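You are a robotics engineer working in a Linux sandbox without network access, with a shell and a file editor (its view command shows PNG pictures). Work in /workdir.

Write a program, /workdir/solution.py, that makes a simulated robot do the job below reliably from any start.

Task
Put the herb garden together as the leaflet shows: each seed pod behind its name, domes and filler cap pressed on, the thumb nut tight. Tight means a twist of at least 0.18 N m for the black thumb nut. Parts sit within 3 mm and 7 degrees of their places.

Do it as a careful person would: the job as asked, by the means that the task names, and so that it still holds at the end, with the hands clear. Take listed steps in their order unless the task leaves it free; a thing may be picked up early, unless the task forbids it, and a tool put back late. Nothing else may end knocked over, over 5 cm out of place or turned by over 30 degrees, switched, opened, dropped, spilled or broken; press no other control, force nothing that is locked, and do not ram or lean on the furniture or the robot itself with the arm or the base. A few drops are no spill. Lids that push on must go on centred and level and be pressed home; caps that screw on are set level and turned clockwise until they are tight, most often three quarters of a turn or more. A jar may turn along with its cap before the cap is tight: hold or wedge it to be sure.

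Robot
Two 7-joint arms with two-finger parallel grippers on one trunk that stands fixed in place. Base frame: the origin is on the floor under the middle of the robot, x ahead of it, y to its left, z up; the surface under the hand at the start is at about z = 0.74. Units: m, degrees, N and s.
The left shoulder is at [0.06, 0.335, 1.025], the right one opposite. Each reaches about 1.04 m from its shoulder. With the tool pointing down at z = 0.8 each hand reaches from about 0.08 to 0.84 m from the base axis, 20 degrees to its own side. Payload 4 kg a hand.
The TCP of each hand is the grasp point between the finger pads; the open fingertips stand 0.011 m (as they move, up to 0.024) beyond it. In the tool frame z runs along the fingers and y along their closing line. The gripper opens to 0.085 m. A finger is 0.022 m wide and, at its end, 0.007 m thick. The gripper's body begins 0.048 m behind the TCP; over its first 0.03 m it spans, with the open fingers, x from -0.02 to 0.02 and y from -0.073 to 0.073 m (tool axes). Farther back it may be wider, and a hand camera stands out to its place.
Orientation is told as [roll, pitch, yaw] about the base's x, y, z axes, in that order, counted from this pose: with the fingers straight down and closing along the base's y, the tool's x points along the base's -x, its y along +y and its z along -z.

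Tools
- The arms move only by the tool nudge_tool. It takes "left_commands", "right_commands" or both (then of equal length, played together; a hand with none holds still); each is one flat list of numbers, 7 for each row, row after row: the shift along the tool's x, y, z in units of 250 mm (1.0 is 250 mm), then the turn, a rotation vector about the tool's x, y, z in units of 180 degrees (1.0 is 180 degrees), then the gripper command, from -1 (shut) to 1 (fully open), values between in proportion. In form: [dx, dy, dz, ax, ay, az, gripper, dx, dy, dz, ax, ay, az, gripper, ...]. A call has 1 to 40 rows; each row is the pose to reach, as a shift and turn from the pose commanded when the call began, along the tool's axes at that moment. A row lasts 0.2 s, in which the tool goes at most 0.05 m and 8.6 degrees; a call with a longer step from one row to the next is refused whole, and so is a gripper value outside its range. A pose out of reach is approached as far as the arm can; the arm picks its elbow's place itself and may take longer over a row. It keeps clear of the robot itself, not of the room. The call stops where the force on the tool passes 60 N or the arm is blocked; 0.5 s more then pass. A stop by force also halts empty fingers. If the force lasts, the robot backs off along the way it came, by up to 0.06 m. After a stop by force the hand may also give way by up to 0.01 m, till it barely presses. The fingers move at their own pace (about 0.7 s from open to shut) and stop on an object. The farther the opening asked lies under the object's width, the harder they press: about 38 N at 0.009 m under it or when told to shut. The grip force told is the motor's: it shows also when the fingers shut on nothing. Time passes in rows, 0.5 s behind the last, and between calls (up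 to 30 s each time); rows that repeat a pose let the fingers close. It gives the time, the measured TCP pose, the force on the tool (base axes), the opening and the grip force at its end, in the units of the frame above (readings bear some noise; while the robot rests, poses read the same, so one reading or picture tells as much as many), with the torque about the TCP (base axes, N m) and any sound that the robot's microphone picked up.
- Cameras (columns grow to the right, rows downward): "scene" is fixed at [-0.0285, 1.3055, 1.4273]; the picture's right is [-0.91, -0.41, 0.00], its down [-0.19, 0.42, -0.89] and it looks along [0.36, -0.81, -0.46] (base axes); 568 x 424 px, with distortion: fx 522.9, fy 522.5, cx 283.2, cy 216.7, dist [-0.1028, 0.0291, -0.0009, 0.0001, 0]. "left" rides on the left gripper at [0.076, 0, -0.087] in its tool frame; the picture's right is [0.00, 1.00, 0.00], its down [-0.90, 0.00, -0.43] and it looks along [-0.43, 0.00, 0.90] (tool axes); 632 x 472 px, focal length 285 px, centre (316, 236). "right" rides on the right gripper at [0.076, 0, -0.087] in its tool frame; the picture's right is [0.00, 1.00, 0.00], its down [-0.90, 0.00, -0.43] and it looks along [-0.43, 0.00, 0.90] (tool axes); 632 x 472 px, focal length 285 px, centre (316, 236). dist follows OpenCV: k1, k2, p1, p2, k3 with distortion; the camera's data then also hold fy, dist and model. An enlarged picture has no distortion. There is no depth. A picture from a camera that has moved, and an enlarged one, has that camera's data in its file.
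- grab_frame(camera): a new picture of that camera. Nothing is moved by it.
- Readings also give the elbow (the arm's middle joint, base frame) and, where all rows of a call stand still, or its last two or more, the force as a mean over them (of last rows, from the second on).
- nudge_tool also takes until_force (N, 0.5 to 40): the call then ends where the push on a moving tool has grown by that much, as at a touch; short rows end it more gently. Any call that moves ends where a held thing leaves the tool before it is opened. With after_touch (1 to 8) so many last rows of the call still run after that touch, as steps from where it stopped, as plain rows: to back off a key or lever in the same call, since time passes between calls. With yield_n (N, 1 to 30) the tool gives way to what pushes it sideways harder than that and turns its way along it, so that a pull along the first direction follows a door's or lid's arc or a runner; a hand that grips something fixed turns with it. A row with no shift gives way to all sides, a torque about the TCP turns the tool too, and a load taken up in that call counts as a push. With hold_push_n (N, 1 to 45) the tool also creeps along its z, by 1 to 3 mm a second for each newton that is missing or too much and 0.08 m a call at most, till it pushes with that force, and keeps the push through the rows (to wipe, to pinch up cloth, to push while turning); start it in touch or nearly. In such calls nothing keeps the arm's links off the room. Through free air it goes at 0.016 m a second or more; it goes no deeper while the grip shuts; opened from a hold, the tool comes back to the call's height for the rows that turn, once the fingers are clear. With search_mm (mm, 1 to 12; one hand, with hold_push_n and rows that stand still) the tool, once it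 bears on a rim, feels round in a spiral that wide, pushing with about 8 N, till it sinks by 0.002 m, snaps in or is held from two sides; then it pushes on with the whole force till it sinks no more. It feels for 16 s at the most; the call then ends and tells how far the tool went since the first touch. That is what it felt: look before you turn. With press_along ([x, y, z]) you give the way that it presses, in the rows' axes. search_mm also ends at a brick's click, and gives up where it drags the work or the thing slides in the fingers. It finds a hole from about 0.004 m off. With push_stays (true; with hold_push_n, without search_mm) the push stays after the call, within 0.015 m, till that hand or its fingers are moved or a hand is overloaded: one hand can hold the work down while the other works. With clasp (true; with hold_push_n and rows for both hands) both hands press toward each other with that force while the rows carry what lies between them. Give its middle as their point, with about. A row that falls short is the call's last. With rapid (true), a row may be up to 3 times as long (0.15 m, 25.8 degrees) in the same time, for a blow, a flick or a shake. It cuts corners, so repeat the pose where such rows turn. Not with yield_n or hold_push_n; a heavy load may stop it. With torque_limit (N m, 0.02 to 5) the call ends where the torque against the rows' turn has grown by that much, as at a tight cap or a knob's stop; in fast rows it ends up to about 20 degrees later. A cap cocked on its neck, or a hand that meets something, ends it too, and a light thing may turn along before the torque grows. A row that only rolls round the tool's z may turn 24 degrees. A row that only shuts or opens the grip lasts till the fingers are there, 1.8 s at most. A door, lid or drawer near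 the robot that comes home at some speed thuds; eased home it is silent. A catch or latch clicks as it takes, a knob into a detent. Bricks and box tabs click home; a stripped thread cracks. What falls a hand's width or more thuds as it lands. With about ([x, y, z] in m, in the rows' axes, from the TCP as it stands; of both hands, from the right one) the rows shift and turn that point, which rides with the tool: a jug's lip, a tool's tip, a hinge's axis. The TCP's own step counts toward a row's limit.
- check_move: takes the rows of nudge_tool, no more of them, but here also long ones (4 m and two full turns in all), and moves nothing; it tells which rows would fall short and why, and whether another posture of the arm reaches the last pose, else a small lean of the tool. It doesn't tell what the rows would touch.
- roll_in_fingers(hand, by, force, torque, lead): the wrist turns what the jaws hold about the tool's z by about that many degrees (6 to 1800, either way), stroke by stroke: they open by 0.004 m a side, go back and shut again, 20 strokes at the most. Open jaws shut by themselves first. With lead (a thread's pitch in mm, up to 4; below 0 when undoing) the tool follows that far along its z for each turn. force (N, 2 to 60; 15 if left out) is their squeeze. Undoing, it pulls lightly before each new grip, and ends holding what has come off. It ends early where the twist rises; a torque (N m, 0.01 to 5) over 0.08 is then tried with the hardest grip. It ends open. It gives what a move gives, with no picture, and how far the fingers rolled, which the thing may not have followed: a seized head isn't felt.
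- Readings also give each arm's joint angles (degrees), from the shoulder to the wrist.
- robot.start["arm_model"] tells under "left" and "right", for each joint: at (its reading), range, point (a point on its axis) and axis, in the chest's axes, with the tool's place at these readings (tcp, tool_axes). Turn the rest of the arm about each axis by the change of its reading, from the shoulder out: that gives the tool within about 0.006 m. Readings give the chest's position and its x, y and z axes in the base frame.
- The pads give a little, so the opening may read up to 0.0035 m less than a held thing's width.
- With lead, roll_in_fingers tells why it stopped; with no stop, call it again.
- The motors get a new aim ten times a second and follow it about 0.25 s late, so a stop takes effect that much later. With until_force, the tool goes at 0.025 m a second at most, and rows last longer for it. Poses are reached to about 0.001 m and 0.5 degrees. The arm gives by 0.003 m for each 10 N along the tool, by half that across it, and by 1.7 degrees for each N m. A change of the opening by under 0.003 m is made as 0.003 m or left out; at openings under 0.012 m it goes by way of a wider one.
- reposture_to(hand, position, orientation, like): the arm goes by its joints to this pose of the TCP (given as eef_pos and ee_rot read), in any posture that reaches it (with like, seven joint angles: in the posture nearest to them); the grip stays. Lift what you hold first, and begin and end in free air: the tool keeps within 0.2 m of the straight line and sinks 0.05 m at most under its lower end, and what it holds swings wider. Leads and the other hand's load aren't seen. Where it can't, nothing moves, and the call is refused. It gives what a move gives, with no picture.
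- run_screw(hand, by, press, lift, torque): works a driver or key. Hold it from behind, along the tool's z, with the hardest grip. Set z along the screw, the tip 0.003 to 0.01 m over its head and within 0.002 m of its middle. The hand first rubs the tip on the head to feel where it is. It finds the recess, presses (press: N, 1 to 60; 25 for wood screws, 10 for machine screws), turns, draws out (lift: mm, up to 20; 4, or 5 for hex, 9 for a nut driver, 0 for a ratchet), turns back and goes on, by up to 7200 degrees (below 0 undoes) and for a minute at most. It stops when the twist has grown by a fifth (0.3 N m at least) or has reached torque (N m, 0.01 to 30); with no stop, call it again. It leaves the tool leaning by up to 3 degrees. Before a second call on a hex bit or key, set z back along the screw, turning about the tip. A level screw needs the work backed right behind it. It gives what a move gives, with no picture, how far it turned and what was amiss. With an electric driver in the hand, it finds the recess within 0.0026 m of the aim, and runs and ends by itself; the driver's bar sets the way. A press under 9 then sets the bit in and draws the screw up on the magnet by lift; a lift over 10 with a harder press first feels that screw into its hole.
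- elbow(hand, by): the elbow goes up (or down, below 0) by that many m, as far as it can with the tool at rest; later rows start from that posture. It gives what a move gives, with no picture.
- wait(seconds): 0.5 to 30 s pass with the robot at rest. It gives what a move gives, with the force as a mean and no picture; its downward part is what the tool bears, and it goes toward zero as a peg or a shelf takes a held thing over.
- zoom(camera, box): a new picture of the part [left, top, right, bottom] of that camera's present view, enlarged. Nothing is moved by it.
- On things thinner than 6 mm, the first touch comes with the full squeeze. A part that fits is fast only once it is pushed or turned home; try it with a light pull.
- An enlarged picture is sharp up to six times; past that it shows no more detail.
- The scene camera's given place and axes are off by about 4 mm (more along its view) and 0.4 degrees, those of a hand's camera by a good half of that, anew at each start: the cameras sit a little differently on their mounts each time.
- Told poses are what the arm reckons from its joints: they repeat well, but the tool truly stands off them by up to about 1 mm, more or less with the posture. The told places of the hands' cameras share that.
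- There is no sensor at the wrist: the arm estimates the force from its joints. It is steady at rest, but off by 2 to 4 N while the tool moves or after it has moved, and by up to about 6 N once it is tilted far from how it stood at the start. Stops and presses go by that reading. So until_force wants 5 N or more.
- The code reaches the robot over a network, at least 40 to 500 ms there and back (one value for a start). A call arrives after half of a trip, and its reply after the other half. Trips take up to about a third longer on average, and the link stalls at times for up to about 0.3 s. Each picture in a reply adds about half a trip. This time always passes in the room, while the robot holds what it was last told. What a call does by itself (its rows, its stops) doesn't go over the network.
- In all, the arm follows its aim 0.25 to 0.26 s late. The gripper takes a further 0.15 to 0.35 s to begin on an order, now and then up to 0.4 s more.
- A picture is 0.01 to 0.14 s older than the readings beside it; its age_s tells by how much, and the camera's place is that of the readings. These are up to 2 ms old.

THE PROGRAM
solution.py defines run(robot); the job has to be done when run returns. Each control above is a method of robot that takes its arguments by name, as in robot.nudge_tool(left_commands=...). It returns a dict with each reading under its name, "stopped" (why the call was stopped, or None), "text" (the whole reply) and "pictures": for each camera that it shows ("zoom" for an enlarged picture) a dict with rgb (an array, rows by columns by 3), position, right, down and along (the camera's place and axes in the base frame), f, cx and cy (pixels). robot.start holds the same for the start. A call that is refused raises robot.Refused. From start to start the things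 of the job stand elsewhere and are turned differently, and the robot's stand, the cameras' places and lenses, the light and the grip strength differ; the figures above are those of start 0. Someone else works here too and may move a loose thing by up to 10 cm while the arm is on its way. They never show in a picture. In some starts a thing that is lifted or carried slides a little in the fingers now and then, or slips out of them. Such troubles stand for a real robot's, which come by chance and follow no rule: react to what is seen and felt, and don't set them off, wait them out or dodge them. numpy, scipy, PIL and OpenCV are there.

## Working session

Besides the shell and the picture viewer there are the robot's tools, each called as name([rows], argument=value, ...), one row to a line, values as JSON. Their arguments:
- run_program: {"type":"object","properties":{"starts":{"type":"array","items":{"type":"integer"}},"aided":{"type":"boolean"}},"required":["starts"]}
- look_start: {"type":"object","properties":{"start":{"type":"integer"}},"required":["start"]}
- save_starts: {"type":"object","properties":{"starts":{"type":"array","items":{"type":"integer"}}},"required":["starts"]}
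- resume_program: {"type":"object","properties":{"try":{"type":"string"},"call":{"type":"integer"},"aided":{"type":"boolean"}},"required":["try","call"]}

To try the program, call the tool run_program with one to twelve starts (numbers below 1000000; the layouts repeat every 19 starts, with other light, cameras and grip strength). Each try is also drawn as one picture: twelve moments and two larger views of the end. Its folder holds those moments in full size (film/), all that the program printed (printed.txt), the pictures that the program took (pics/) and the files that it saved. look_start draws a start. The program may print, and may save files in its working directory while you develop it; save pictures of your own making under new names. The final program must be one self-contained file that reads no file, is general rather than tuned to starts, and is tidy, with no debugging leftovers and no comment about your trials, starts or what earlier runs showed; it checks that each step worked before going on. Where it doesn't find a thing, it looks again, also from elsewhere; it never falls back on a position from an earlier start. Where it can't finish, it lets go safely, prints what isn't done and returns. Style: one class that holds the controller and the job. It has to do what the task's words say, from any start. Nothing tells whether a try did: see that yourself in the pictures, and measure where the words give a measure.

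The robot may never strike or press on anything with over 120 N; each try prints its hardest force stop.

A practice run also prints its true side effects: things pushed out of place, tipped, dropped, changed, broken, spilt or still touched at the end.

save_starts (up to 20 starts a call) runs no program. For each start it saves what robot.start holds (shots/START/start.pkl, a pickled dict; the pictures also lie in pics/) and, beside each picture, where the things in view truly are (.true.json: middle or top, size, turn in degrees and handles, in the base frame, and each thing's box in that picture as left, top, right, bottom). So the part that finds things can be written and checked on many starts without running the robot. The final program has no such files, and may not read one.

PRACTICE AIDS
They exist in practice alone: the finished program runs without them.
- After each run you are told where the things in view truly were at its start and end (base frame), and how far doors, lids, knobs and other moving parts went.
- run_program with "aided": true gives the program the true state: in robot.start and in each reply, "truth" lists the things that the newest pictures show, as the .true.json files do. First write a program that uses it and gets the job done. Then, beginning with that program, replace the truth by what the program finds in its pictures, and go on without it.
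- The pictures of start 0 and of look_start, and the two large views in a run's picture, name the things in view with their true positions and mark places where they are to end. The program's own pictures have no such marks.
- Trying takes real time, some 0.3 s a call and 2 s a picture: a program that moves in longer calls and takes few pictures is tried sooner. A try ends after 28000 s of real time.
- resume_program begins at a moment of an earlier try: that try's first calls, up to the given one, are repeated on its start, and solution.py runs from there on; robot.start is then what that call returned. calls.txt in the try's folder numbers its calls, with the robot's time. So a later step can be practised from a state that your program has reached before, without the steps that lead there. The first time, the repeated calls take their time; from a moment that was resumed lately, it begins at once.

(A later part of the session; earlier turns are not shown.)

```bash
cd /workdir && cat mk.sh && wc -l src/*.py && cat src/a_head.py src/b_see.py
```

```text
cd /workdir/src; cat a_head.py b_see.py c_find.py d_move.py e_job.py "$@" > ../solution.py
  197 src/a_head.py
  242 src/b_see.py
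  227 src/c_find.py
  224 src/d_move.py
  448 src/e_job.py
   18 src/x_data.py
   20 src/x_nut.py
    5 src/x_run.py
   57 src/z_dev.py
 1438 total
"""Puts the herb garden together with two arms, guided by the hand cameras.

Lengths are in millimetres and angles in degrees. A pose is a 4 x 4 matrix in the base frame.
A part's own frame stands on the middle of its foot; the frames of trough, deck and hood have
x along their length and y toward the post.
"""
from itertools import product
from types import SimpleNamespace as Record

import cv2
import numpy as np
from scipy.optimize import least_squares, linear_sum_assignment
from scipy.spatial import KDTree
from scipy.spatial.transform import Rotation

HANDS = ('left', 'right')
TABLE = 740.0
WORKSPACE = ((180, 1020), (-760, 760))

# Pixel classes. A pixel is SEEN and of any number of colours, or COVERED by a known thing, or neither.
MAT, PALE, BLACK, BROWN, WOOD, CLEAR, BLUE, PURPLE, RED, ORANGE, YELLOW, GREEN, SEEN, COVERED = (
    1 << bit for bit in range(14))
HERBS = {'basil': GREEN, 'chive': PURPLE, 'dill': YELLOW, 'thyme': RED}
LABEL = GREEN | PURPLE | YELLOW | RED

# What is on the table, in the order in which it is looked for. The post stands in the holder.
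LARGE = ('deck', 'trough', 'leaflet', 'hood', 'holder')
ROUND = (*HERBS, 'basket', 'dome', 'cap', 'dipstick', 'nut')
KIT = {kind: 4 if kind in ('basket', 'dome') else 1 for kind in LARGE + ROUND}

# The kit. Deck places are in the deck's frame, the others in the trough's.
DECK_FOOT, DECK_TOP = 64, 6
PLANT_HOLES = [(x, -7.9) for x in (-116, -50.4, 50.4, 116)]
LABEL_Y = -43.9
FILLER_HOLE, DIPSTICK_HOLE = (83, 34.1), (-83, 36)
SOCKET_Y, RIM = 78.5, 72
POST_FOOT, SHOULDER, STUD_TOP = 30, 150, 181
HUB_Y, HUB_TOP = 46, 20
POST_TWIST = 3  # how far the post gives before the hood slips round on it
HOLDER_FLOOR, HOLDER_TOP = 6, 36
SNAP_ON = ('dome', 'cap')
TIGHT = .3  # N m: the twist that the nut is given, with a margin over the 0.18 N m asked
ATTEMPTS = 4

# How each kind is held: its width, the height of the fingertips on it, the point between the
# pads, how far the jaws are driven under its width, and the turns of the jaws that suit it.
ANY_TURN = range(0, 360, 15)
GRIPS = {
    'deck': Record(width=14, tip=11, pinch=(0, 0, 24), squeeze=12, turns=(90, 270)),
    'basket': Record(width=47, tip=44, pinch=(0, 0, 53), squeeze=3.5, turns=ANY_TURN),
    'dome': Record(width=54, tip=7, pinch=(0, 0, 22), squeeze=2.5, turns=ANY_TURN),
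    'cap': Record(width=28, tip=12, pinch=(0, 0, 21), squeeze=4, turns=ANY_TURN),
    'dipstick': Record(width=22, tip=53.5, pinch=(0, 0, 66), squeeze=4, turns=ANY_TURN),
    'post': Record(width=18, tip=120, pinch=(0, 0, 137), squeeze=12, turns=(0, 90, 180, 270)),
    'hood': Record(width=24, tip=2.5, pinch=(0, 4, 13), squeeze=12, turns=(270, 90)),
    'nut': Record(width=30, tip=4, pinch=(0, 0, 13), squeeze=4, turns=ANY_TURN),
    **{herb: Record(width=30, tip=42, pinch=(0, 0, 51), squeeze=3.5, turns=ANY_TURN) for herb in HERBS},
}

# The robot.
DOWN = np.diag([-1., 1, -1, 1])
SHOULDERS = {'left': np.array([60., 335, 1025]), 'right': np.array([60., -335, 1025])}
UPPER_ARM, FOREARM, WRIST_TO_TCP = 420.8, 314.3, 309.5
NEAREST, FARTHEST = 275, 724
CAMERA = np.array([[0, -.9025, -.4307, 76], [1, 0, 0, 0], [0, -.4307, .9025, -87], [0, 0, 0, 1]])
WIDEST, RELEASE = 85, 8
LEANS = (0, 8, -8, 16, -16, 25, -25, 35, -35)
SURVEY_SPOTS = ((400, 130, 0), (590, 130, 20), (590, 450, 20), (420, 500, 0))
OTHER_SPOTS = ((330, 300, -10), (500, -30, 10), (660, 290, 35), (520, 620, 15))


class HerbGarden:
    """The controller (seeing, planning, moving) and the job."""

    class Setback(Exception):
        """A step did not work out; it may be tried again."""

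    def __init__(self, robot):
        self.robot = robot
        self.scores = [] #DEV
        self.state = robot.start
        self.shapes = self.build_shapes()
        self.parts, self.steps = [], []
        self.working, self.snaps = 'left', 0
        self.mount = {hand: np.eye(4) for hand in HANDS}
        self.mat, self.mat_colour = None, {}
        self.opening = {hand: WIDEST for hand in HANDS}
        self.held = {hand: None for hand in HANDS}

    # ---------------------------------------------------------------- geometry

    @staticmethod
    def frame(x=0., y=0., z=0., roll=0., pitch=0., yaw=0.):
        pose = np.eye(4)
        pose[:3, :3] = Rotation.from_euler('xyz', [roll, pitch, yaw], degrees=True).as_matrix()
        pose[:3, 3] = x, y, z
        return pose

    @staticmethod
    def apply(pose, points):
        return np.asarray(points) @ pose[:3, :3].T + pose[:3, 3]

    @staticmethod
    def shifted(pose, x=0., y=0., z=0.):
        moved = pose.copy()
        moved[:3, 3] += x, y, z
        return moved

    @staticmethod
    def heading(vector):
        return np.degrees(np.arctan2(vector[1], vector[0]))

    @staticmethod
    def resample(loop, spacing):
        """Evenly spaced points on a closed polygon, and the edge that each lies on."""
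        closed = np.vstack([loop, loop[:1]])
        way = np.r_[0, np.cumsum(np.linalg.norm(np.diff(closed, axis=0), axis=1))]
        count = max(8, int(way[-1] / spacing))
        at = (np.arange(count) + .5) * way[-1] / count
        points = np.column_stack([np.interp(at, way, column) for column in closed.T])
        return points, np.searchsorted(way, at) - 1

    def solid(self, colours, levels, core=(0, 0), at=(0, 0), on=None, lean=0.):
        """A convex body: a rectangle (half sizes: core) grown by a radius at each (z, radius).

        With `on` it is a flat mark on that body of its shape. `lean` shears it along y.
        """
        angles = np.radians(np.arange(4.5, 360, 9))
        circle = np.column_stack([np.cos(angles), np.sin(angles)])

        def ring(z, radius, inset=0.):
            half = np.maximum(np.array(core) - max(inset - radius, 0), 0)
            flat = np.sign(circle) * half + circle * max(radius - inset, .01) + at
            return np.column_stack([flat + (0, lean * z), np.full(len(flat), z)])

        heights, radii = np.array(levels, float).T
        skin = [self.resample(ring(z, np.interp(z, heights, radii)), 4)[0]
                for z in np.unique(np.r_[heights, np.arange(heights[0], heights[-1], 14)])]
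        skin += [self.resample(ring(heights[-1], radii[-1], inset), 10)[0]
                 for inset in np.arange(8, min(core) + radii[-1], 8)]
        return Record(colours=colours, on=on, skin=np.vstack(skin),
                      corners=np.vstack([ring(z, radius) for z, radius in levels]))

    def build_shapes(self):
        """What each kind of thing looks like: its bodies, then the marks on them."""
        solid = self.solid
        shapes = {
            'trough': [
                solid(PALE, [(0, 5), (3, 8), (RIM - 2, 8), (RIM, 6.5)], (157, 52)),
                solid(PALE, [(0, .5), (RIM, .5)], (18, 18), (0, SOCKET_Y)),
                solid(0, [(RIM, .3)], (9.2, 9.2), (0, SOCKET_Y), on=1)],
            'deck': [
                solid(PALE | LABEL, [(0, 5), (DECK_TOP, 5)], (153, 48)),
                solid(0, [(DECK_TOP, 3), (28, 3), (30, 1)], (4, 27)),
                *[solid(LABEL, [(DECK_TOP, .1)], (24.8, 6.8), (x, LABEL_Y), on=0)
                  for x, _ in PLANT_HOLES],
                *[solid(0, [(DECK_TOP, 21.2)], at=hole, on=0) for hole in PLANT_HOLES],
                solid(0, [(DECK_TOP, 10.5)], at=FILLER_HOLE, on=0),
                solid(0, [(DECK_TOP, 7.8)], at=DIPSTICK_HOLE, on=0)],
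            'basket': [
                solid(BLACK, [(41.5, 23.5), (55, 23.5), (56, 22.5)]),
                solid(BLACK, [(0, 15), (2, 16), (41.5, 21.6)])],
            'dome': [solid(CLEAR | PALE, [(0, 27.2), (27, 27.2), (36, 21.2)])],
            'cap': [
                solid(BLUE, [(10.4, 13.7), (22.8, 13.7), (24, 12.5)]),
                solid(BLUE, [(0, 9), (2, 10.3), (10.4, 10.3)])],
            'dipstick': [
                solid(ORANGE | WOOD, [(50.5, 11), (68.5, 11), (71, 8.5)]),
                solid(PALE | BLACK, [(0, 6), (2, 7.2), (50.5, 7.2)])],
            'post head': [
                solid(0, [(SHOULDER, .1)], (8.8, 8.8)),
                solid(0, [(SHOULDER, .1), (167.5, .1)], (5.9, 5.9)),
                solid(0, [(169, 3), (STUD_TOP - 1, 3), (STUD_TOP, 2.1)]),
                solid(0, [(167.5, .1)], (5.9, 5.9), on=1),
                solid(0, [(169, .1)], (4.6, 4.6), on=1),
                solid(0, [(STUD_TOP, 2.1)], on=2)],
            'hood': [
                solid(PALE, [(0, 1), (3, 4), (17, 4), (20, 1)], (136, 20), (0, -37.5)),
                solid(PALE, [(0, .5), (HUB_TOP, .5)], (15, 15), (0, HUB_Y)),
                solid(PALE, [(2, 1), (16, 1)], (11, 23), (0, 8.5)),
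                solid(0, [(HUB_TOP, .2)], (6.3, 6.3), (0, HUB_Y), on=1)],
            'nut': [solid(BLACK, [(0, 14), (1.3, 15.2), (15.2, 15.2), (18, 12.5)])],
            'holder': [
                solid(WOOD, [(0, 1), (HOLDER_TOP, 1)], (24, 59), (0, -30)),
                solid(BROWN | BLACK, [(HOLDER_TOP, 8.3)], at=(0, -63), on=0)],
            'leaflet': [solid(PALE, [(0, 1), (260, 1)], (210, 1), lean=.577)],
        }
        for herb, colour in HERBS.items():
            shapes[herb] = [solid(colour, [(46, 15), (52, 15), (54, 13.2)]),
                            solid(BROWN | BLACK, [(0, 11.5), (1.5, 12.5), (28, 15), (46, 15)])]
        shapes['post'] = [solid(0, [(0, .1), (SHOULDER, .1)], (8.8, 8.8)), *shapes['post head'][1:3]]
        shapes['seated deck'] = [solid(0, [(DECK_TOP, 5)], (153, 48)), *shapes['deck'][1:]]
        for kind in ROUND:
            shapes['seated ' + kind] = shapes[kind][:1]
        shapes.update({'seated post': shapes['post head'], 'seated hood': shapes['hood'], 'hub': shapes['hood'][1::2]})
        return shapes

    # ---------------------------------------------------------------- seeing

    @staticmethod
    def project(view, points):
        local = (points - view.pose[:3, 3]) @ view.pose[:3, :3]
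        return view.centre + view.focal * local[..., :2] / np.maximum(local[..., 2:], 5)

    @staticmethod
    def classes_at(view, pixels):
        rows, columns = view.classes.shape
        u = np.clip(np.rint(pixels[..., 0]), 0, columns - 1).astype(int)
        v = np.clip(np.rint(pixels[..., 1]), 0, rows - 1).astype(int)
        return view.classes[v, u]

    def make_view(self, hand, picture):
        """Sorts a picture's pixels by colour, with the green mat as the reference."""
        rgb = cv2.GaussianBlur(picture['rgb'].astype(np.float32), (0, 0), .7) + 4
        sample = np.log(rgb[::4, ::4].reshape(-1, 3))
        red, blue = (sample[:, 1:2] - sample[:, ::2]).T
        mat = sample[(blue > .17) & (red > 0) & (red + blue > .3) & (sample[:, 1] > 3.9)]
        if len(mat) > 3000 or hand not in self.mat_colour:
            self.mat_colour[hand] = np.median(mat, axis=0)
        ratio = np.log(rgb) - self.mat_colour[hand]
        light = ratio.mean(axis=2)
        a, b = ratio[..., 0] - ratio[..., 1] - .16, ratio[..., 2] - ratio[..., 1] - .17
        chroma, hue = np.hypot(a, b), np.degrees(np.arctan2(b, a))

        def tinted(middle, spread, least, most=9.):
            return (abs((hue - middle + 180) % 360 - 180) < spread) & (chroma > least) & (chroma < most)

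        lit = light > -1
        rules = {
            MAT: tinted(-133, 28, .13, .42) & (light > -1.3),
            PALE: (chroma < .13) & (light > -.3) | (chroma < .18) & (light > 0) & (a > -.04),
            BLACK: (light < -1.3) | (light < -.03) & (chroma < .14) | (light < -.8) & (a > -.08),
            BROWN: tinted(-35, 40, .13) & (light < -.1),
            WOOD: tinted(-55, 18, .25, .68) & lit,
            CLEAR: (b - a > .08) & (chroma < .4) & (light > .1),
            BLUE: tinted(133, 25, .3), PURPLE: tinted(56, 22, .25) & lit,
            RED: tinted(-5, 20, .4) & lit, ORANGE: tinted(-54, 16, .62) & lit,
            YELLOW: tinted(-83, 12, .45) & lit, GREEN: tinted(-128, 20, .42) & lit}
        classes = np.full(light.shape, SEEN, np.uint16)
        for colour, mask in rules.items():
            classes[mask] |= colour
        classes[[0, 1, -2, -1]] = classes[:, [0, 1, -2, -1]] = 0
        grey = rgb.mean(axis=2)
        told = np.eye(4)
        told[:3] = np.column_stack([picture['right'], picture['down'], picture['along'],
                                    1000 * np.asarray(picture['position'])])
        view = Record(hand=hand, told=told, pose=told @ self.mount[hand], tool=self.tool(hand),
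                      focal=picture['f'], centre=np.array([picture['cx'], picture['cy']]) - .5,
                      classes=classes,
                      shades=np.dstack([grey, 1.5 * (rgb[..., 0] - rgb[..., 1]),
                                        1.5 * (rgb[..., 2] - rgb[..., 1])]))
        for box in self.hand_boxes(self.gap(hand))[:11]:
            corners = np.array(list(product(*box.T)))
            self.blank(view, self.apply(view.tool, corners), SEEN, 0)
        return view

    def blank(self, view, corners, colours, new_class):
        """Gives the pixels of these colours inside a body's outline another class."""
        distance = (corners - view.pose[:3, 3]) @ view.pose[:3, 2]
        if distance.max() > 5:
            mask = np.zeros(view.classes.shape, np.uint8)
            hull = cv2.convexHull(np.rint(self.project(view, corners)).astype(np.int32))
            cv2.fillConvexPoly(mask, hull, 1)
            cv2.polylines(mask, [hull], True, 1, int(3 * view.focal / max(distance.mean(), 60)) + 2)
            view.classes[(mask > 0) & (view.classes & colours > 0)] = new_class

    def without(self, view, parts, by_colour=False):
        """A copy of a view in which these parts count neither for nor against anything."""
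        view = Record(**{**vars(view), 'classes': view.classes.copy()})
        for part in parts:
            for body in self.shapes[part.kind]:
                colours = body.colours if by_colour and body.colours else SEEN
                self.blank(view, self.apply(part.pose, body.corners), colours, COVERED)
        return view

    def outline(self, shape, pose, view, spacing=2.5):
        """Points on a shape's outline in a view, their outward normals and the colours inside."""
        eye = view.pose[:3, 3]
        loops = []
        for body in shape:
            corners = self.apply(pose, body.corners)
            order = cv2.convexHull(self.project(view, corners).astype(np.float32), returnPoints=False)
            loop = corners[order[:, 0]]
            normals = np.cross(np.roll(loop, -1, axis=0) - loop, loop - eye)
            normals /= np.linalg.norm(normals, axis=1, keepdims=True) + 1e-9
            loops.append((loop, normals))
        rows = []
        for index, (body, (loop, normals)) in enumerate(zip(shape, loops)):
            length = np.linalg.norm(np.roll(loop, -1, axis=0) - loop, axis=1).sum()
            points, edge = self.resample(loop, np.clip(spacing, length / 160, length / 32))
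            keep = np.ones(len(points), bool)
            for other, (_, walls) in enumerate(loops):
                in_front = other > body.on if body.on is not None else other != index
                if in_front and shape[other].on is None:
                    keep &= ((points - eye) @ walls.T).max(axis=1) > (.4 if other < index else -.2)
            rows.append((points[keep], normals[edge][keep], np.full(keep.sum(), body.colours),
                         np.full(keep.sum(), index)))
        return [np.concatenate(column) for column in zip(*rows)]

    def edges(self, shape, pose, view, reach):
        """Looks across a shape's outline for edges: how far off they are and how strong."""
        points, normals, colours, _ = self.outline(shape, pose, view)
        total = len(points)
        seen = self.classes_at(view, self.project(view, points)) & SEEN > 0
        points, normals, colours = points[seen], normals[seen], colours[seen, None]
        if len(points) < 8:
            return None
        pixel = np.median((points - view.pose[:3, 3]) @ view.pose[:3, 2]) / view.focal
        step = max(.5 * pixel, reach / 40)
        side = max(2, round(max(1.5 * pixel, 1.) / step))
        count = int(reach / step) + 2 * side + 1
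        offsets = step * np.arange(-count, count + 1)
        pixels = self.project(view, points[:, None] + offsets[:, None] * normals[:, None])
        shades = cv2.remap(view.shades, pixels.astype(np.float32), None, cv2.INTER_LINEAR,
                           borderMode=cv2.BORDER_REPLICATE)
        slope = np.linalg.norm(np.roll(shades, -1, axis=1) - np.roll(shades, 1, axis=1), axis=2)
        before, after = np.roll(slope, 1, axis=1), np.roll(slope, -1, axis=1)
        peak = (slope > before) & (slope >= after)
        peak[:, :side + 1] = peak[:, -side - 1:] = False
        offsets = offsets + step * (after - before) / np.maximum(4 * slope - 2 * before - 2 * after, 1e-6) * peak
        classes = self.classes_at(view, pixels)
        inside, outside = np.roll(classes, side, axis=1), np.roll(classes, -side, axis=1)
        fitting = (colours == 0) | (inside & colours > 0) & (outside & colours == 0)
        contrast = slope * max(1., pixel / step) / 2
        strength = peak * (classes & SEEN > 0) * (.25 + .75 * fitting) * contrast ** 2 / (contrast ** 2 + 40)
        return Record(points=points, normals=normals, offsets=offsets, strength=strength,
                      pixel=pixel, total=total)

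    def fit(self, shape, pose, views, slack, reach=6., about=None):
        """Moves a shape until its outline lies on the edges in the views.

        `slack` tells how far it may shift along and turn round the axes of the frame `about`.
        The result's `match` is the share of the visible outline that has found an edge.
        """
        about = self.frame(*pose[:3, 3]) if about is None else about
        slack = np.maximum(slack, 1e-4) * np.r_[1, 1, 1, np.radians([1, 1, 1])]
        axes, change = about[:3, :3], np.zeros(6)
        result = Record(pose=pose)
        for widths in ((reach / 2, reach / 2, reach / 3), (reach / 4, reach / 6, 0), (0, 0, 0)):
            found = [self.edges(shape, result.pose, view, max(3 * widths[0], 3)) for view in views]
            if not any(found):
                return Record(pose=pose, match=0., shown=0., count=0, sharp=0.)
            pivot, step = about[:3, 3] + axes @ change[:3], np.zeros(6)
            for width in np.repeat(widths, 2):
                stiffness, pull = np.diag(slack ** -2), -change / slack ** 2
                for seen in filter(None, found):
                    sigma = max(width, .45, .7 * seen.pixel)
                    rates = np.hstack([seen.normals @ axes, np.cross(seen.points - pivot, seen.normals) @ axes])
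                    near = seen.strength * np.exp(-.5 * ((seen.offsets - (rates @ step)[:, None]) / sigma) ** 2)
                    support = near.sum(axis=1)
                    seen.weight, seen.best = support / (support + .12), near.max(axis=1)
                    seen.target = (near * seen.offsets).sum(axis=1) / (support + 1e-9)
                    trust = seen.weight / max(seen.pixel, .6) ** 2
                    stiffness += rates.T @ (trust[:, None] * rates)
                    pull += rates.T @ (trust * seen.target)
                step = np.linalg.solve(stiffness, pull)
            change += step
            move = self.frame(*change[:3], *np.degrees(change[3:]))
            weights = np.concatenate([seen.weight for seen in found if seen])
            result = Record(pose=about @ move @ np.linalg.inv(about) @ pose,
                            match=np.mean(weights > .5), count=np.sum(weights > .5),
                            sharp=np.concatenate([seen.best for seen in found if seen]).mean(),
                            shown=max(len(seen.points) / seen.total for seen in found if seen))
        return result

    def fit_around(self, shape, pose, view, slack, spread, step=2, pivot=(0, 0, 0)):
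        """The best of the fits begun on a grid round a pose, for shapes with many close edges."""
        starts = [self.shifted(pose, x, y) for x, y in product(np.arange(-spread, spread + 1, step), repeat=2)]
        results = [self.fit(shape, start, [view], slack, 1.25 * step, start @ self.frame(*pivot)) for start in starts]
        return max(results, key=lambda result: result.match - np.linalg.norm(result.pose - pose) / (25 * spread + 1))

    def likeness(self, shape, pose, view):
        """How well the colours inside and outside a shape's outline agree with it (1 at best)."""
        points, normals, colours, owner = self.outline(shape, pose, view)
        pixel = np.linalg.norm(points - view.pose[:3, 3], axis=1, keepdims=True) / view.focal
        inside = self.classes_at(view, self.project(view, points - np.clip(2.5 * pixel, 2.5, 5) * normals))
        outside = self.classes_at(view, self.project(view, points + np.clip(2 * pixel, 3.5, 5) * normals))
        agree = np.where(inside & colours, 1., np.where(inside & MAT, -1., -.3)) - (outside & colours > 0)
        counts = (inside & SEEN > 0) & (colours > 0)
        sums, totals = (np.bincount(owner, values * counts, len(shape)) for values in (agree, 1))
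        weights = np.sqrt(totals) * [1 if body.on is None else .5 for body in shape]
        return (weights * sums / (totals + 1)).sum() / (weights.sum() + .5)

    def find_mat(self, views):
        """The outline of the mat that covers the table."""
        cell = 10
        xs, ys = (np.arange(low, high, cell) for low, high in WORKSPACE)
        grid = np.stack([*np.meshgrid(xs, ys), np.full((len(ys), len(xs)), TABLE)], axis=-1)
        seen = np.array([self.classes_at(view, self.project(view, grid)) for view in views])
        green = np.uint8(np.count_nonzero(seen & MAT, axis=0) > np.count_nonzero(seen, axis=0) / 2)
        count, labels = cv2.connectedComponents(cv2.morphologyEx(green, cv2.MORPH_OPEN, np.ones((3, 3))))
        if count < 2:
            raise self.Setback('the mat was not found')
        largest = labels == 1 + np.bincount(labels.ravel())[1:].argmax()
        return cv2.convexHull(np.float32(grid[largest][:, :2]))[:, 0]

    def proposals(self, shape, stances, views, area, cell):
        """Likely poses of a shape within a polygon: its top view is slid over the views' evidence."""
        border = max(abs(body.corners[:, :2]).max() for body in shape) + 20
        corner = area.min(axis=0) - border
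        xs, ys = (np.arange(low, high, cell) for low, high in zip(corner, area.max(axis=0) + border))
        grid = np.stack([*np.meshgrid(xs, ys, indexing='ij'), np.zeros((len(xs), len(ys)))], axis=-1)
        allowed = np.zeros(grid.shape[:2], np.uint8)
        cv2.fillConvexPoly(allowed, np.int32((area - corner)[:, ::-1] / cell), 1)
        above = Record(pose=self.frame(0, 0, 5000, 180), focal=5000., centre=np.zeros(2))
        classes, evidence = {}, {}

        def plan(level, colours):
            if level not in classes:
                classes[level] = np.array([self.classes_at(view, self.project(view, grid + (0, 0, level)))
                                           for view in views])
            if (level, colours) not in evidence:
                seen = classes[level]
                votes = np.where(seen & colours, 1., np.where(seen & MAT, -1., -.4 * (seen & SEEN > 0)))
                evidence[level, colours] = np.float32(votes.sum(axis=0) / ((seen > 0).sum(axis=0) + .3))
            return evidence[level, colours]

        scores = []
        for stance in stances:
            points, normals, colours, _ = self.outline(shape, stance, above, cell)
            levels = TABLE + np.rint((points[:, 2] - TABLE) / (2 * cell)) * 2 * cell
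            half = int(abs(points[:, :2]).max() / cell) + 3
            score = np.zeros(grid.shape[:2], np.float32)
            for level, colour in set(zip(levels[colours > 0], colours[colours > 0])):
                chosen = (levels == level) & (colours == colour)
                kernel = np.zeros((2 * half + 1,) * 2, np.float32)
                for offset, vote in ((-.75 * cell, .6), (1.5 * cell, -.4)):
                    cells = np.rint((points + offset * normals)[chosen, :2] / cell).astype(int) + half
                    np.add.at(kernel, tuple(cells.T), vote / (colours > 0).sum())
                score += cv2.filter2D(plan(level, colour), -1, kernel, borderType=cv2.BORDER_CONSTANT)
            scores.append(score * allowed)
        scores, poses = np.array(scores), []
        while len(poses) < 5 and scores.max() > .15:
            best, i, j = np.unravel_index(scores.argmax(), scores.shape)
            poses.append(self.shifted(stances[best], xs[i], ys[j]))
            alike = [np.trace(stance[:3, :3].T @ stances[best][:3, :3]) > 2.5 for stance in stances]
            scores[alike, max(i - 5, 0):i + 6, max(j - 5, 0):j + 6] = 0
        return poses
```

```bash
cd /workdir && cat src/c_find.py
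```

```text
    # ---------------------------------------------------------------- finding things

    def look(self, hand, at=None, field=None):
        """A new view from a hand's camera, enlarged round a point if a field width is given."""
        if field is None:
            return self.make_view(hand, self.call('grab_frame', camera=hand)['pictures'][hand])
        wide = self.robot.start['pictures'][hand]
        size = np.array(wide['rgb'].shape[1::-1])
        camera = Record(pose=self.tool(hand) @ CAMERA, focal=wide['f'], centre=size / 2)
        distance = np.linalg.norm(at - camera.pose[:3, 3])
        half = size / 2 * np.clip(field * camera.focal / distance / size[1], 1 / 5, 1)
        middle = np.clip(self.project(camera, np.asarray(at)), half, size - half)
        box = [int(round(edge)) for edge in (*(middle - half), *(middle + half))]
        return self.make_view(hand, self.call('zoom', camera=hand, box=box)['pictures']['zoom'])

    def find(self, kind, views, area):
        """The pose of the most likely thing of a kind within a polygon, or None."""
        shape, large = self.shapes[kind], kind in LARGE
        stances = [self.frame(z=TABLE, yaw=turn) for turn in (range(0, 360, 5) if large else (0,))]
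        slack, reach = ((10, 10, 3, 0, 0, 5), 14) if large else ((4, 4, 0, 0, 0, 0), 6)
        best, best_score = None, .3
        for pose in self.proposals(shape, stances, views, area, 7 if large else 4):
            fits = [(self.fit(shape, pose, [view], slack, reach), view) for view in views]
            weights = [result.shown ** 2 for result, _ in fits]
            scores = [result.shown and self.likeness(shape, result.pose, view) for result, view in fits]
            score = np.dot(weights, scores) / (sum(weights) + .05)
            if score > best_score:
                best, best_score = pose, score
        return None if best is None else self.fit(shape, best, views, np.multiply(slack, (1, 1, 0, 1, 1, 1)), reach).pose

    def missing(self):
        known = [part.kind for part in self.parts]
        return [kind for kind, count in KIT.items() for _ in range(count - known.count(kind))]

    def take_stock(self, views, kinds):
        """Adds the things of these kinds that the views show to the known parts."""
        views = [self.without(view, self.parts, by_colour=True) for view in views]
        for kind in kinds:
            pose = self.find(kind, views, self.mat)
            if pose is not None:
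                new = [Record(kind=kind, pose=pose, place=None)]
                if kind == 'holder' and all(part.kind != 'post' for part in self.parts):
                    new.append(Record(kind='post', pose=self.shifted(pose, z=HOLDER_FLOOR), place=None))
                self.parts += new
                views = [self.without(view, new, by_colour=True) for view in views]

    def overview(self, hand, spots):
        """Views from high over these (x, y to the hand's own side, lean), for either hand."""
        views = []
        for x, y, lean in spots:
            spot = np.array([x, y * np.sign(SHOULDERS[hand][1]), TABLE + 360])
            yaw = self.heading(spot - SHOULDERS[hand]) + 180
            self.travel(hand, self.within_reach(hand, self.tool_pose(*spot, 0, lean, yaw)), WIDEST)
            views.append(self.look(hand))
        return views

    def survey(self):
        """Finds everything on the table and calibrates both cameras on the way."""
        self.parts, self.mount = [], {hand: np.eye(4) for hand in HANDS}
        views = [self.look(hand) for hand in HANDS]
        views += self.overview('right', SURVEY_SPOTS) + self.overview('left', SURVEY_SPOTS)
        self.mat = self.find_mat(views)
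        self.complete(views, LARGE)
        for hand in HANDS:
            views += self.calibrate(hand)
        for view in views:
            view.pose = view.told @ self.mount[view.hand]
        for part in self.parts:
            if part.kind != 'post':
                part.pose = self.fit(self.shapes[part.kind], part.pose, views, (5, 5, 0, 0, 0, 3)).pose
        self.part('post').pose = self.shifted(self.part('holder').pose, z=HOLDER_FLOOR)
        self.complete(views, KIT)
        return views

    def complete(self, views, kinds):
        """Looks for what is missing of these kinds, from other places too if need be."""
        for hand, spots in ((None, ()), *product(HANDS, (OTHER_SPOTS,))):
            wanted = [kind for kind in self.missing() if kind in kinds]
            if wanted:
                views += self.overview(hand, spots)
                self.take_stock(views, wanted)

    def calibrate(self, hand):
        """Finds how the camera sits on the hand from views of the deck at two turns and heights."""
        deck = self.part('deck')
        probes = np.array(list(product((-100, 100), (-50, 50), (DECK_TOP,))), float)
        views, sights = [], []
        for yaw, height in ((180, 380), (180, 190), (0, 190)):
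            pose = self.tool_pose(*deck.pose[:2, 3], TABLE + height, yaw=yaw)
            self.travel(hand, self.within_reach(hand, pose @ self.frame(-76 + height / 8, 0, 87)), WIDEST)
            views.append(self.look(hand))
            result = self.fit(self.shapes['deck'], deck.pose, views[-1:], (9, 9, 4, .5, .5, 3), 10)
            if result.match < .7:
                raise self.Setback('the deck was not seen well enough to calibrate on')
            sights.append(self.apply(np.linalg.inv(views[-1].pose) @ result.pose, probes))

        def misfit(x):
            truth = self.apply(deck.pose @ self.frame(x[6], x[7], yaw=x[8]), probes)
            errors = [self.apply(view.told @ self.frame(*x[:6]), sight) - truth
                      for view, sight in zip(views, sights)]
            return np.r_[np.ravel(np.array(errors) * (1, 1, .5)) / .6, x[:3] / 2.5, x[3:6] / .25]

        solution = least_squares(misfit, np.zeros(9))
        self.log('calib', np.abs(solution.fun).max().round(1)) #DEV
        if abs(solution.fun).max() > 4.5:
            raise self.Setback('the views of the deck do not agree')
        self.mount[hand] = self.frame(*solution.x[:6])
        return views

    def part(self, kind):
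        for part in self.parts:
            if part.kind == kind:
                return part
        raise self.Setback(f'no {kind} was found')

    def forget(self, part):
        self.parts = [other for other in self.parts if other is not part]
        if part.place:
            part.place.part = None

    def settle(self):
        """Lets the seated parts follow what they sit on."""
        for place in self.steps:
            if place.part:
                place.part.pose = place.base.pose @ place.pose

    def locate(self, part, view):
        """Measures a loose part in a close view; False if it is not where it was thought to be."""
        shape = self.shapes[part.kind]
        if part.kind == 'post':
            result = self.fit_around(self.shapes['post head'], part.pose, view, (2, 2, 0, 0, 0, 1.5), 4)
            found = result.match > .75
        else:
            others = [other for other in self.parts if other is not part and other.kind != 'post']
            view = self.without(view, others, by_colour=True)
            result = self.fit(shape, part.pose, [view], (8, 8, 0, 0, 0, 0 if part.kind in ROUND else 4), 7)
            found = result.match > .6 and result.shown > .2 and self.likeness(shape, result.pose, view) > .3
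        if found:
            part.pose = result.pose
        return found

    def relocate(self, part, view):
        """Looks for a loose part that has gone from its place: near by first, then everywhere."""
        self.forget(part)
        area = part.pose[:2, 3] + 130 * np.array([(-1, -1), (1, -1), (1, 1), (-1, 1)])
        pose = self.find(part.kind, [self.without(view, self.parts, by_colour=True)], area)
        if pose is None:
            raise self.Setback(f'the {part.kind} is no longer where it was')
        part.pose = pose
        self.parts.append(part)

    def locate_base(self, base, view):
        """Measures a thing that parts go on, searching more widely if it isn't where it was."""
        in_front = [part for part in self.parts if part.place and part.kind not in ('deck', 'hood', base.kind)]
        view = self.without(view, in_front + [hold.part for hold in self.held.values() if hold])
        shape, slack, searches, pivot = {
            'trough': ('trough', (6, 6, 0, 0, 0, 2), ((0, 5), (21, 7)), (0, 0, 0)),
            'deck': ('seated deck', (6, 6, 0, 0, 0, 2), ((0, 5), (21, 7)), (0, 0, 0)),
            'post': ('post head', (2, 2, 0, 0, 0, 1.5), ((4, 2), (12, 2)), (0, 0, 0)),
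            'hood': ('hub', (3, 3, 1, 2, 2, 2), ((0, 4), (12, 4)), (0, HUB_Y, HUB_TOP))}[base.kind]
        for spread, step in searches:
            result = self.fit_around(self.shapes[shape], base.pose, view, slack, spread, step, pivot)
            if result.match > .75:
                break
        self.scores = round(float(result.match), 2), int(result.count), spread #DEV
        if result.match < .55 or result.count < 30:
            raise self.Setback(f'the {base.kind} is not where it was')
        if base.kind == 'deck':
            self.part('trough').pose = result.pose @ np.linalg.inv(base.place.pose)
        elif base.place:
            base.place.pose = np.linalg.inv(base.place.base.pose) @ result.pose
        base.pose = result.pose
        self.settle()

    def locate_held(self, hand, view):
        """Measures how the part sits in the fingers now; it may have slid down or swung between them."""
        hold = self.held[hand]
        kind, pose = hold.part.kind, view.tool @ hold.pose
        about = self.shifted(view.tool, *self.apply(pose, GRIPS[kind].pinch) - view.tool[:3, 3])
        best, best_score = pose, .35
        for swing, slide in product(sorted(range(-24, 25, 3), key=abs), (0, 4, 8, 12)):
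            guess = self.shifted(about @ self.frame(pitch=swing) @ np.linalg.inv(about) @ pose, z=-slide)
            slack = .7, .5, 1.5 if slide else .3, .2, 1.2 if swing else .3, .3
            handicap = .1 * (slide > 0) + .25 * (swing != 0) + (slide + abs(swing)) / 400
            if best_score < 1 - handicap:
                result = self.fit(self.shapes[kind], guess, [view], slack, 3, about)
                score = result.match - handicap - np.linalg.norm(result.pose[:2, 3] - guess[:2, 3]) ** 2 / 60
                if score > best_score:
                    best, best_score = result.pose, score
        self.scores = best_score #DEV
        hold.pose, hold.part.pose = np.linalg.inv(view.tool) @ best, best

    def is_seated(self, part, view):
        """Whether a view shows a part in its place."""
        if part.kind == 'deck':
            result = self.fit_around(self.shapes['seated deck'], part.pose, view, (6, 6, 0, 0, 0, 3), 21, 7)
            pose = result.pose @ np.linalg.inv(part.place.pose)
            trough = self.fit(self.shapes['trough'], pose, [view], (4, 4, 0, 0, 0, 1))
            self.scores = np.round([result.match, trough.match, np.linalg.norm((trough.pose - pose)[:3, 3])], 2) #DEV
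            if min(result.match - .7, trough.match - .5) < 0 or np.linalg.norm((trough.pose - pose)[:3, 3]) > 4:
                return False
            self.part('trough').pose = pose
            self.settle()
            return True
        shape = self.shapes['seated ' + part.kind]
        slack, reach, pivot = (((2, 2, 1.5, 3, 1, 3), 7, (0, HUB_Y, HUB_TOP)) if part.kind == 'hood' else
                               ((1, 1, 3, 0, 0, 3 * (part.kind == 'post')), 5, (0, 0, 0)))
        result = self.fit(shape, part.pose, [view], slack, reach, part.pose @ self.frame(*pivot))
        off = np.linalg.norm(self.apply(result.pose, pivot) - self.apply(part.pose, pivot))
        self.scores = np.round([result.match, off, self.likeness(shape, result.pose, view)], 2) #DEV
        return (result.match > .65 and off < max(5.5, part.place.entry / 4)
                and self.likeness(shape, result.pose, view) >= 0)

    def locate_hood(self, hood, view):
        """The pose of the hood on its post, and how far it is turned against the trough."""
        view = self.without(view, [self.part('nut')])
        hub = hood.pose @ self.frame(0, HUB_Y, HUB_TOP)
        guesses = [hub @ self.frame(yaw=yaw) @ np.linalg.inv(hub) @ hood.pose for yaw in (0, -2, -4, 2)]
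        seen = max((self.fit(self.shapes['hood'], guess, [view], (3, 3, 1, 1, 1, 3), 6, hub) for guess in guesses),
                   key=lambda result: result.match)
        view = self.without(view, [Record(kind='hood', pose=seen.pose)])
        under = self.fit(self.shapes['trough'], self.part('trough').pose, [view], (6, 6, 0, 0, 0, 2))
        self.scores = np.round([seen.match, under.match], 2) #DEV
        if min(seen.match, under.match) < .45:
            raise self.Setback('the hood was not seen well')
        return seen.pose, self.heading((np.linalg.inv(under.pose) @ seen.pose)[:3, 0])
```

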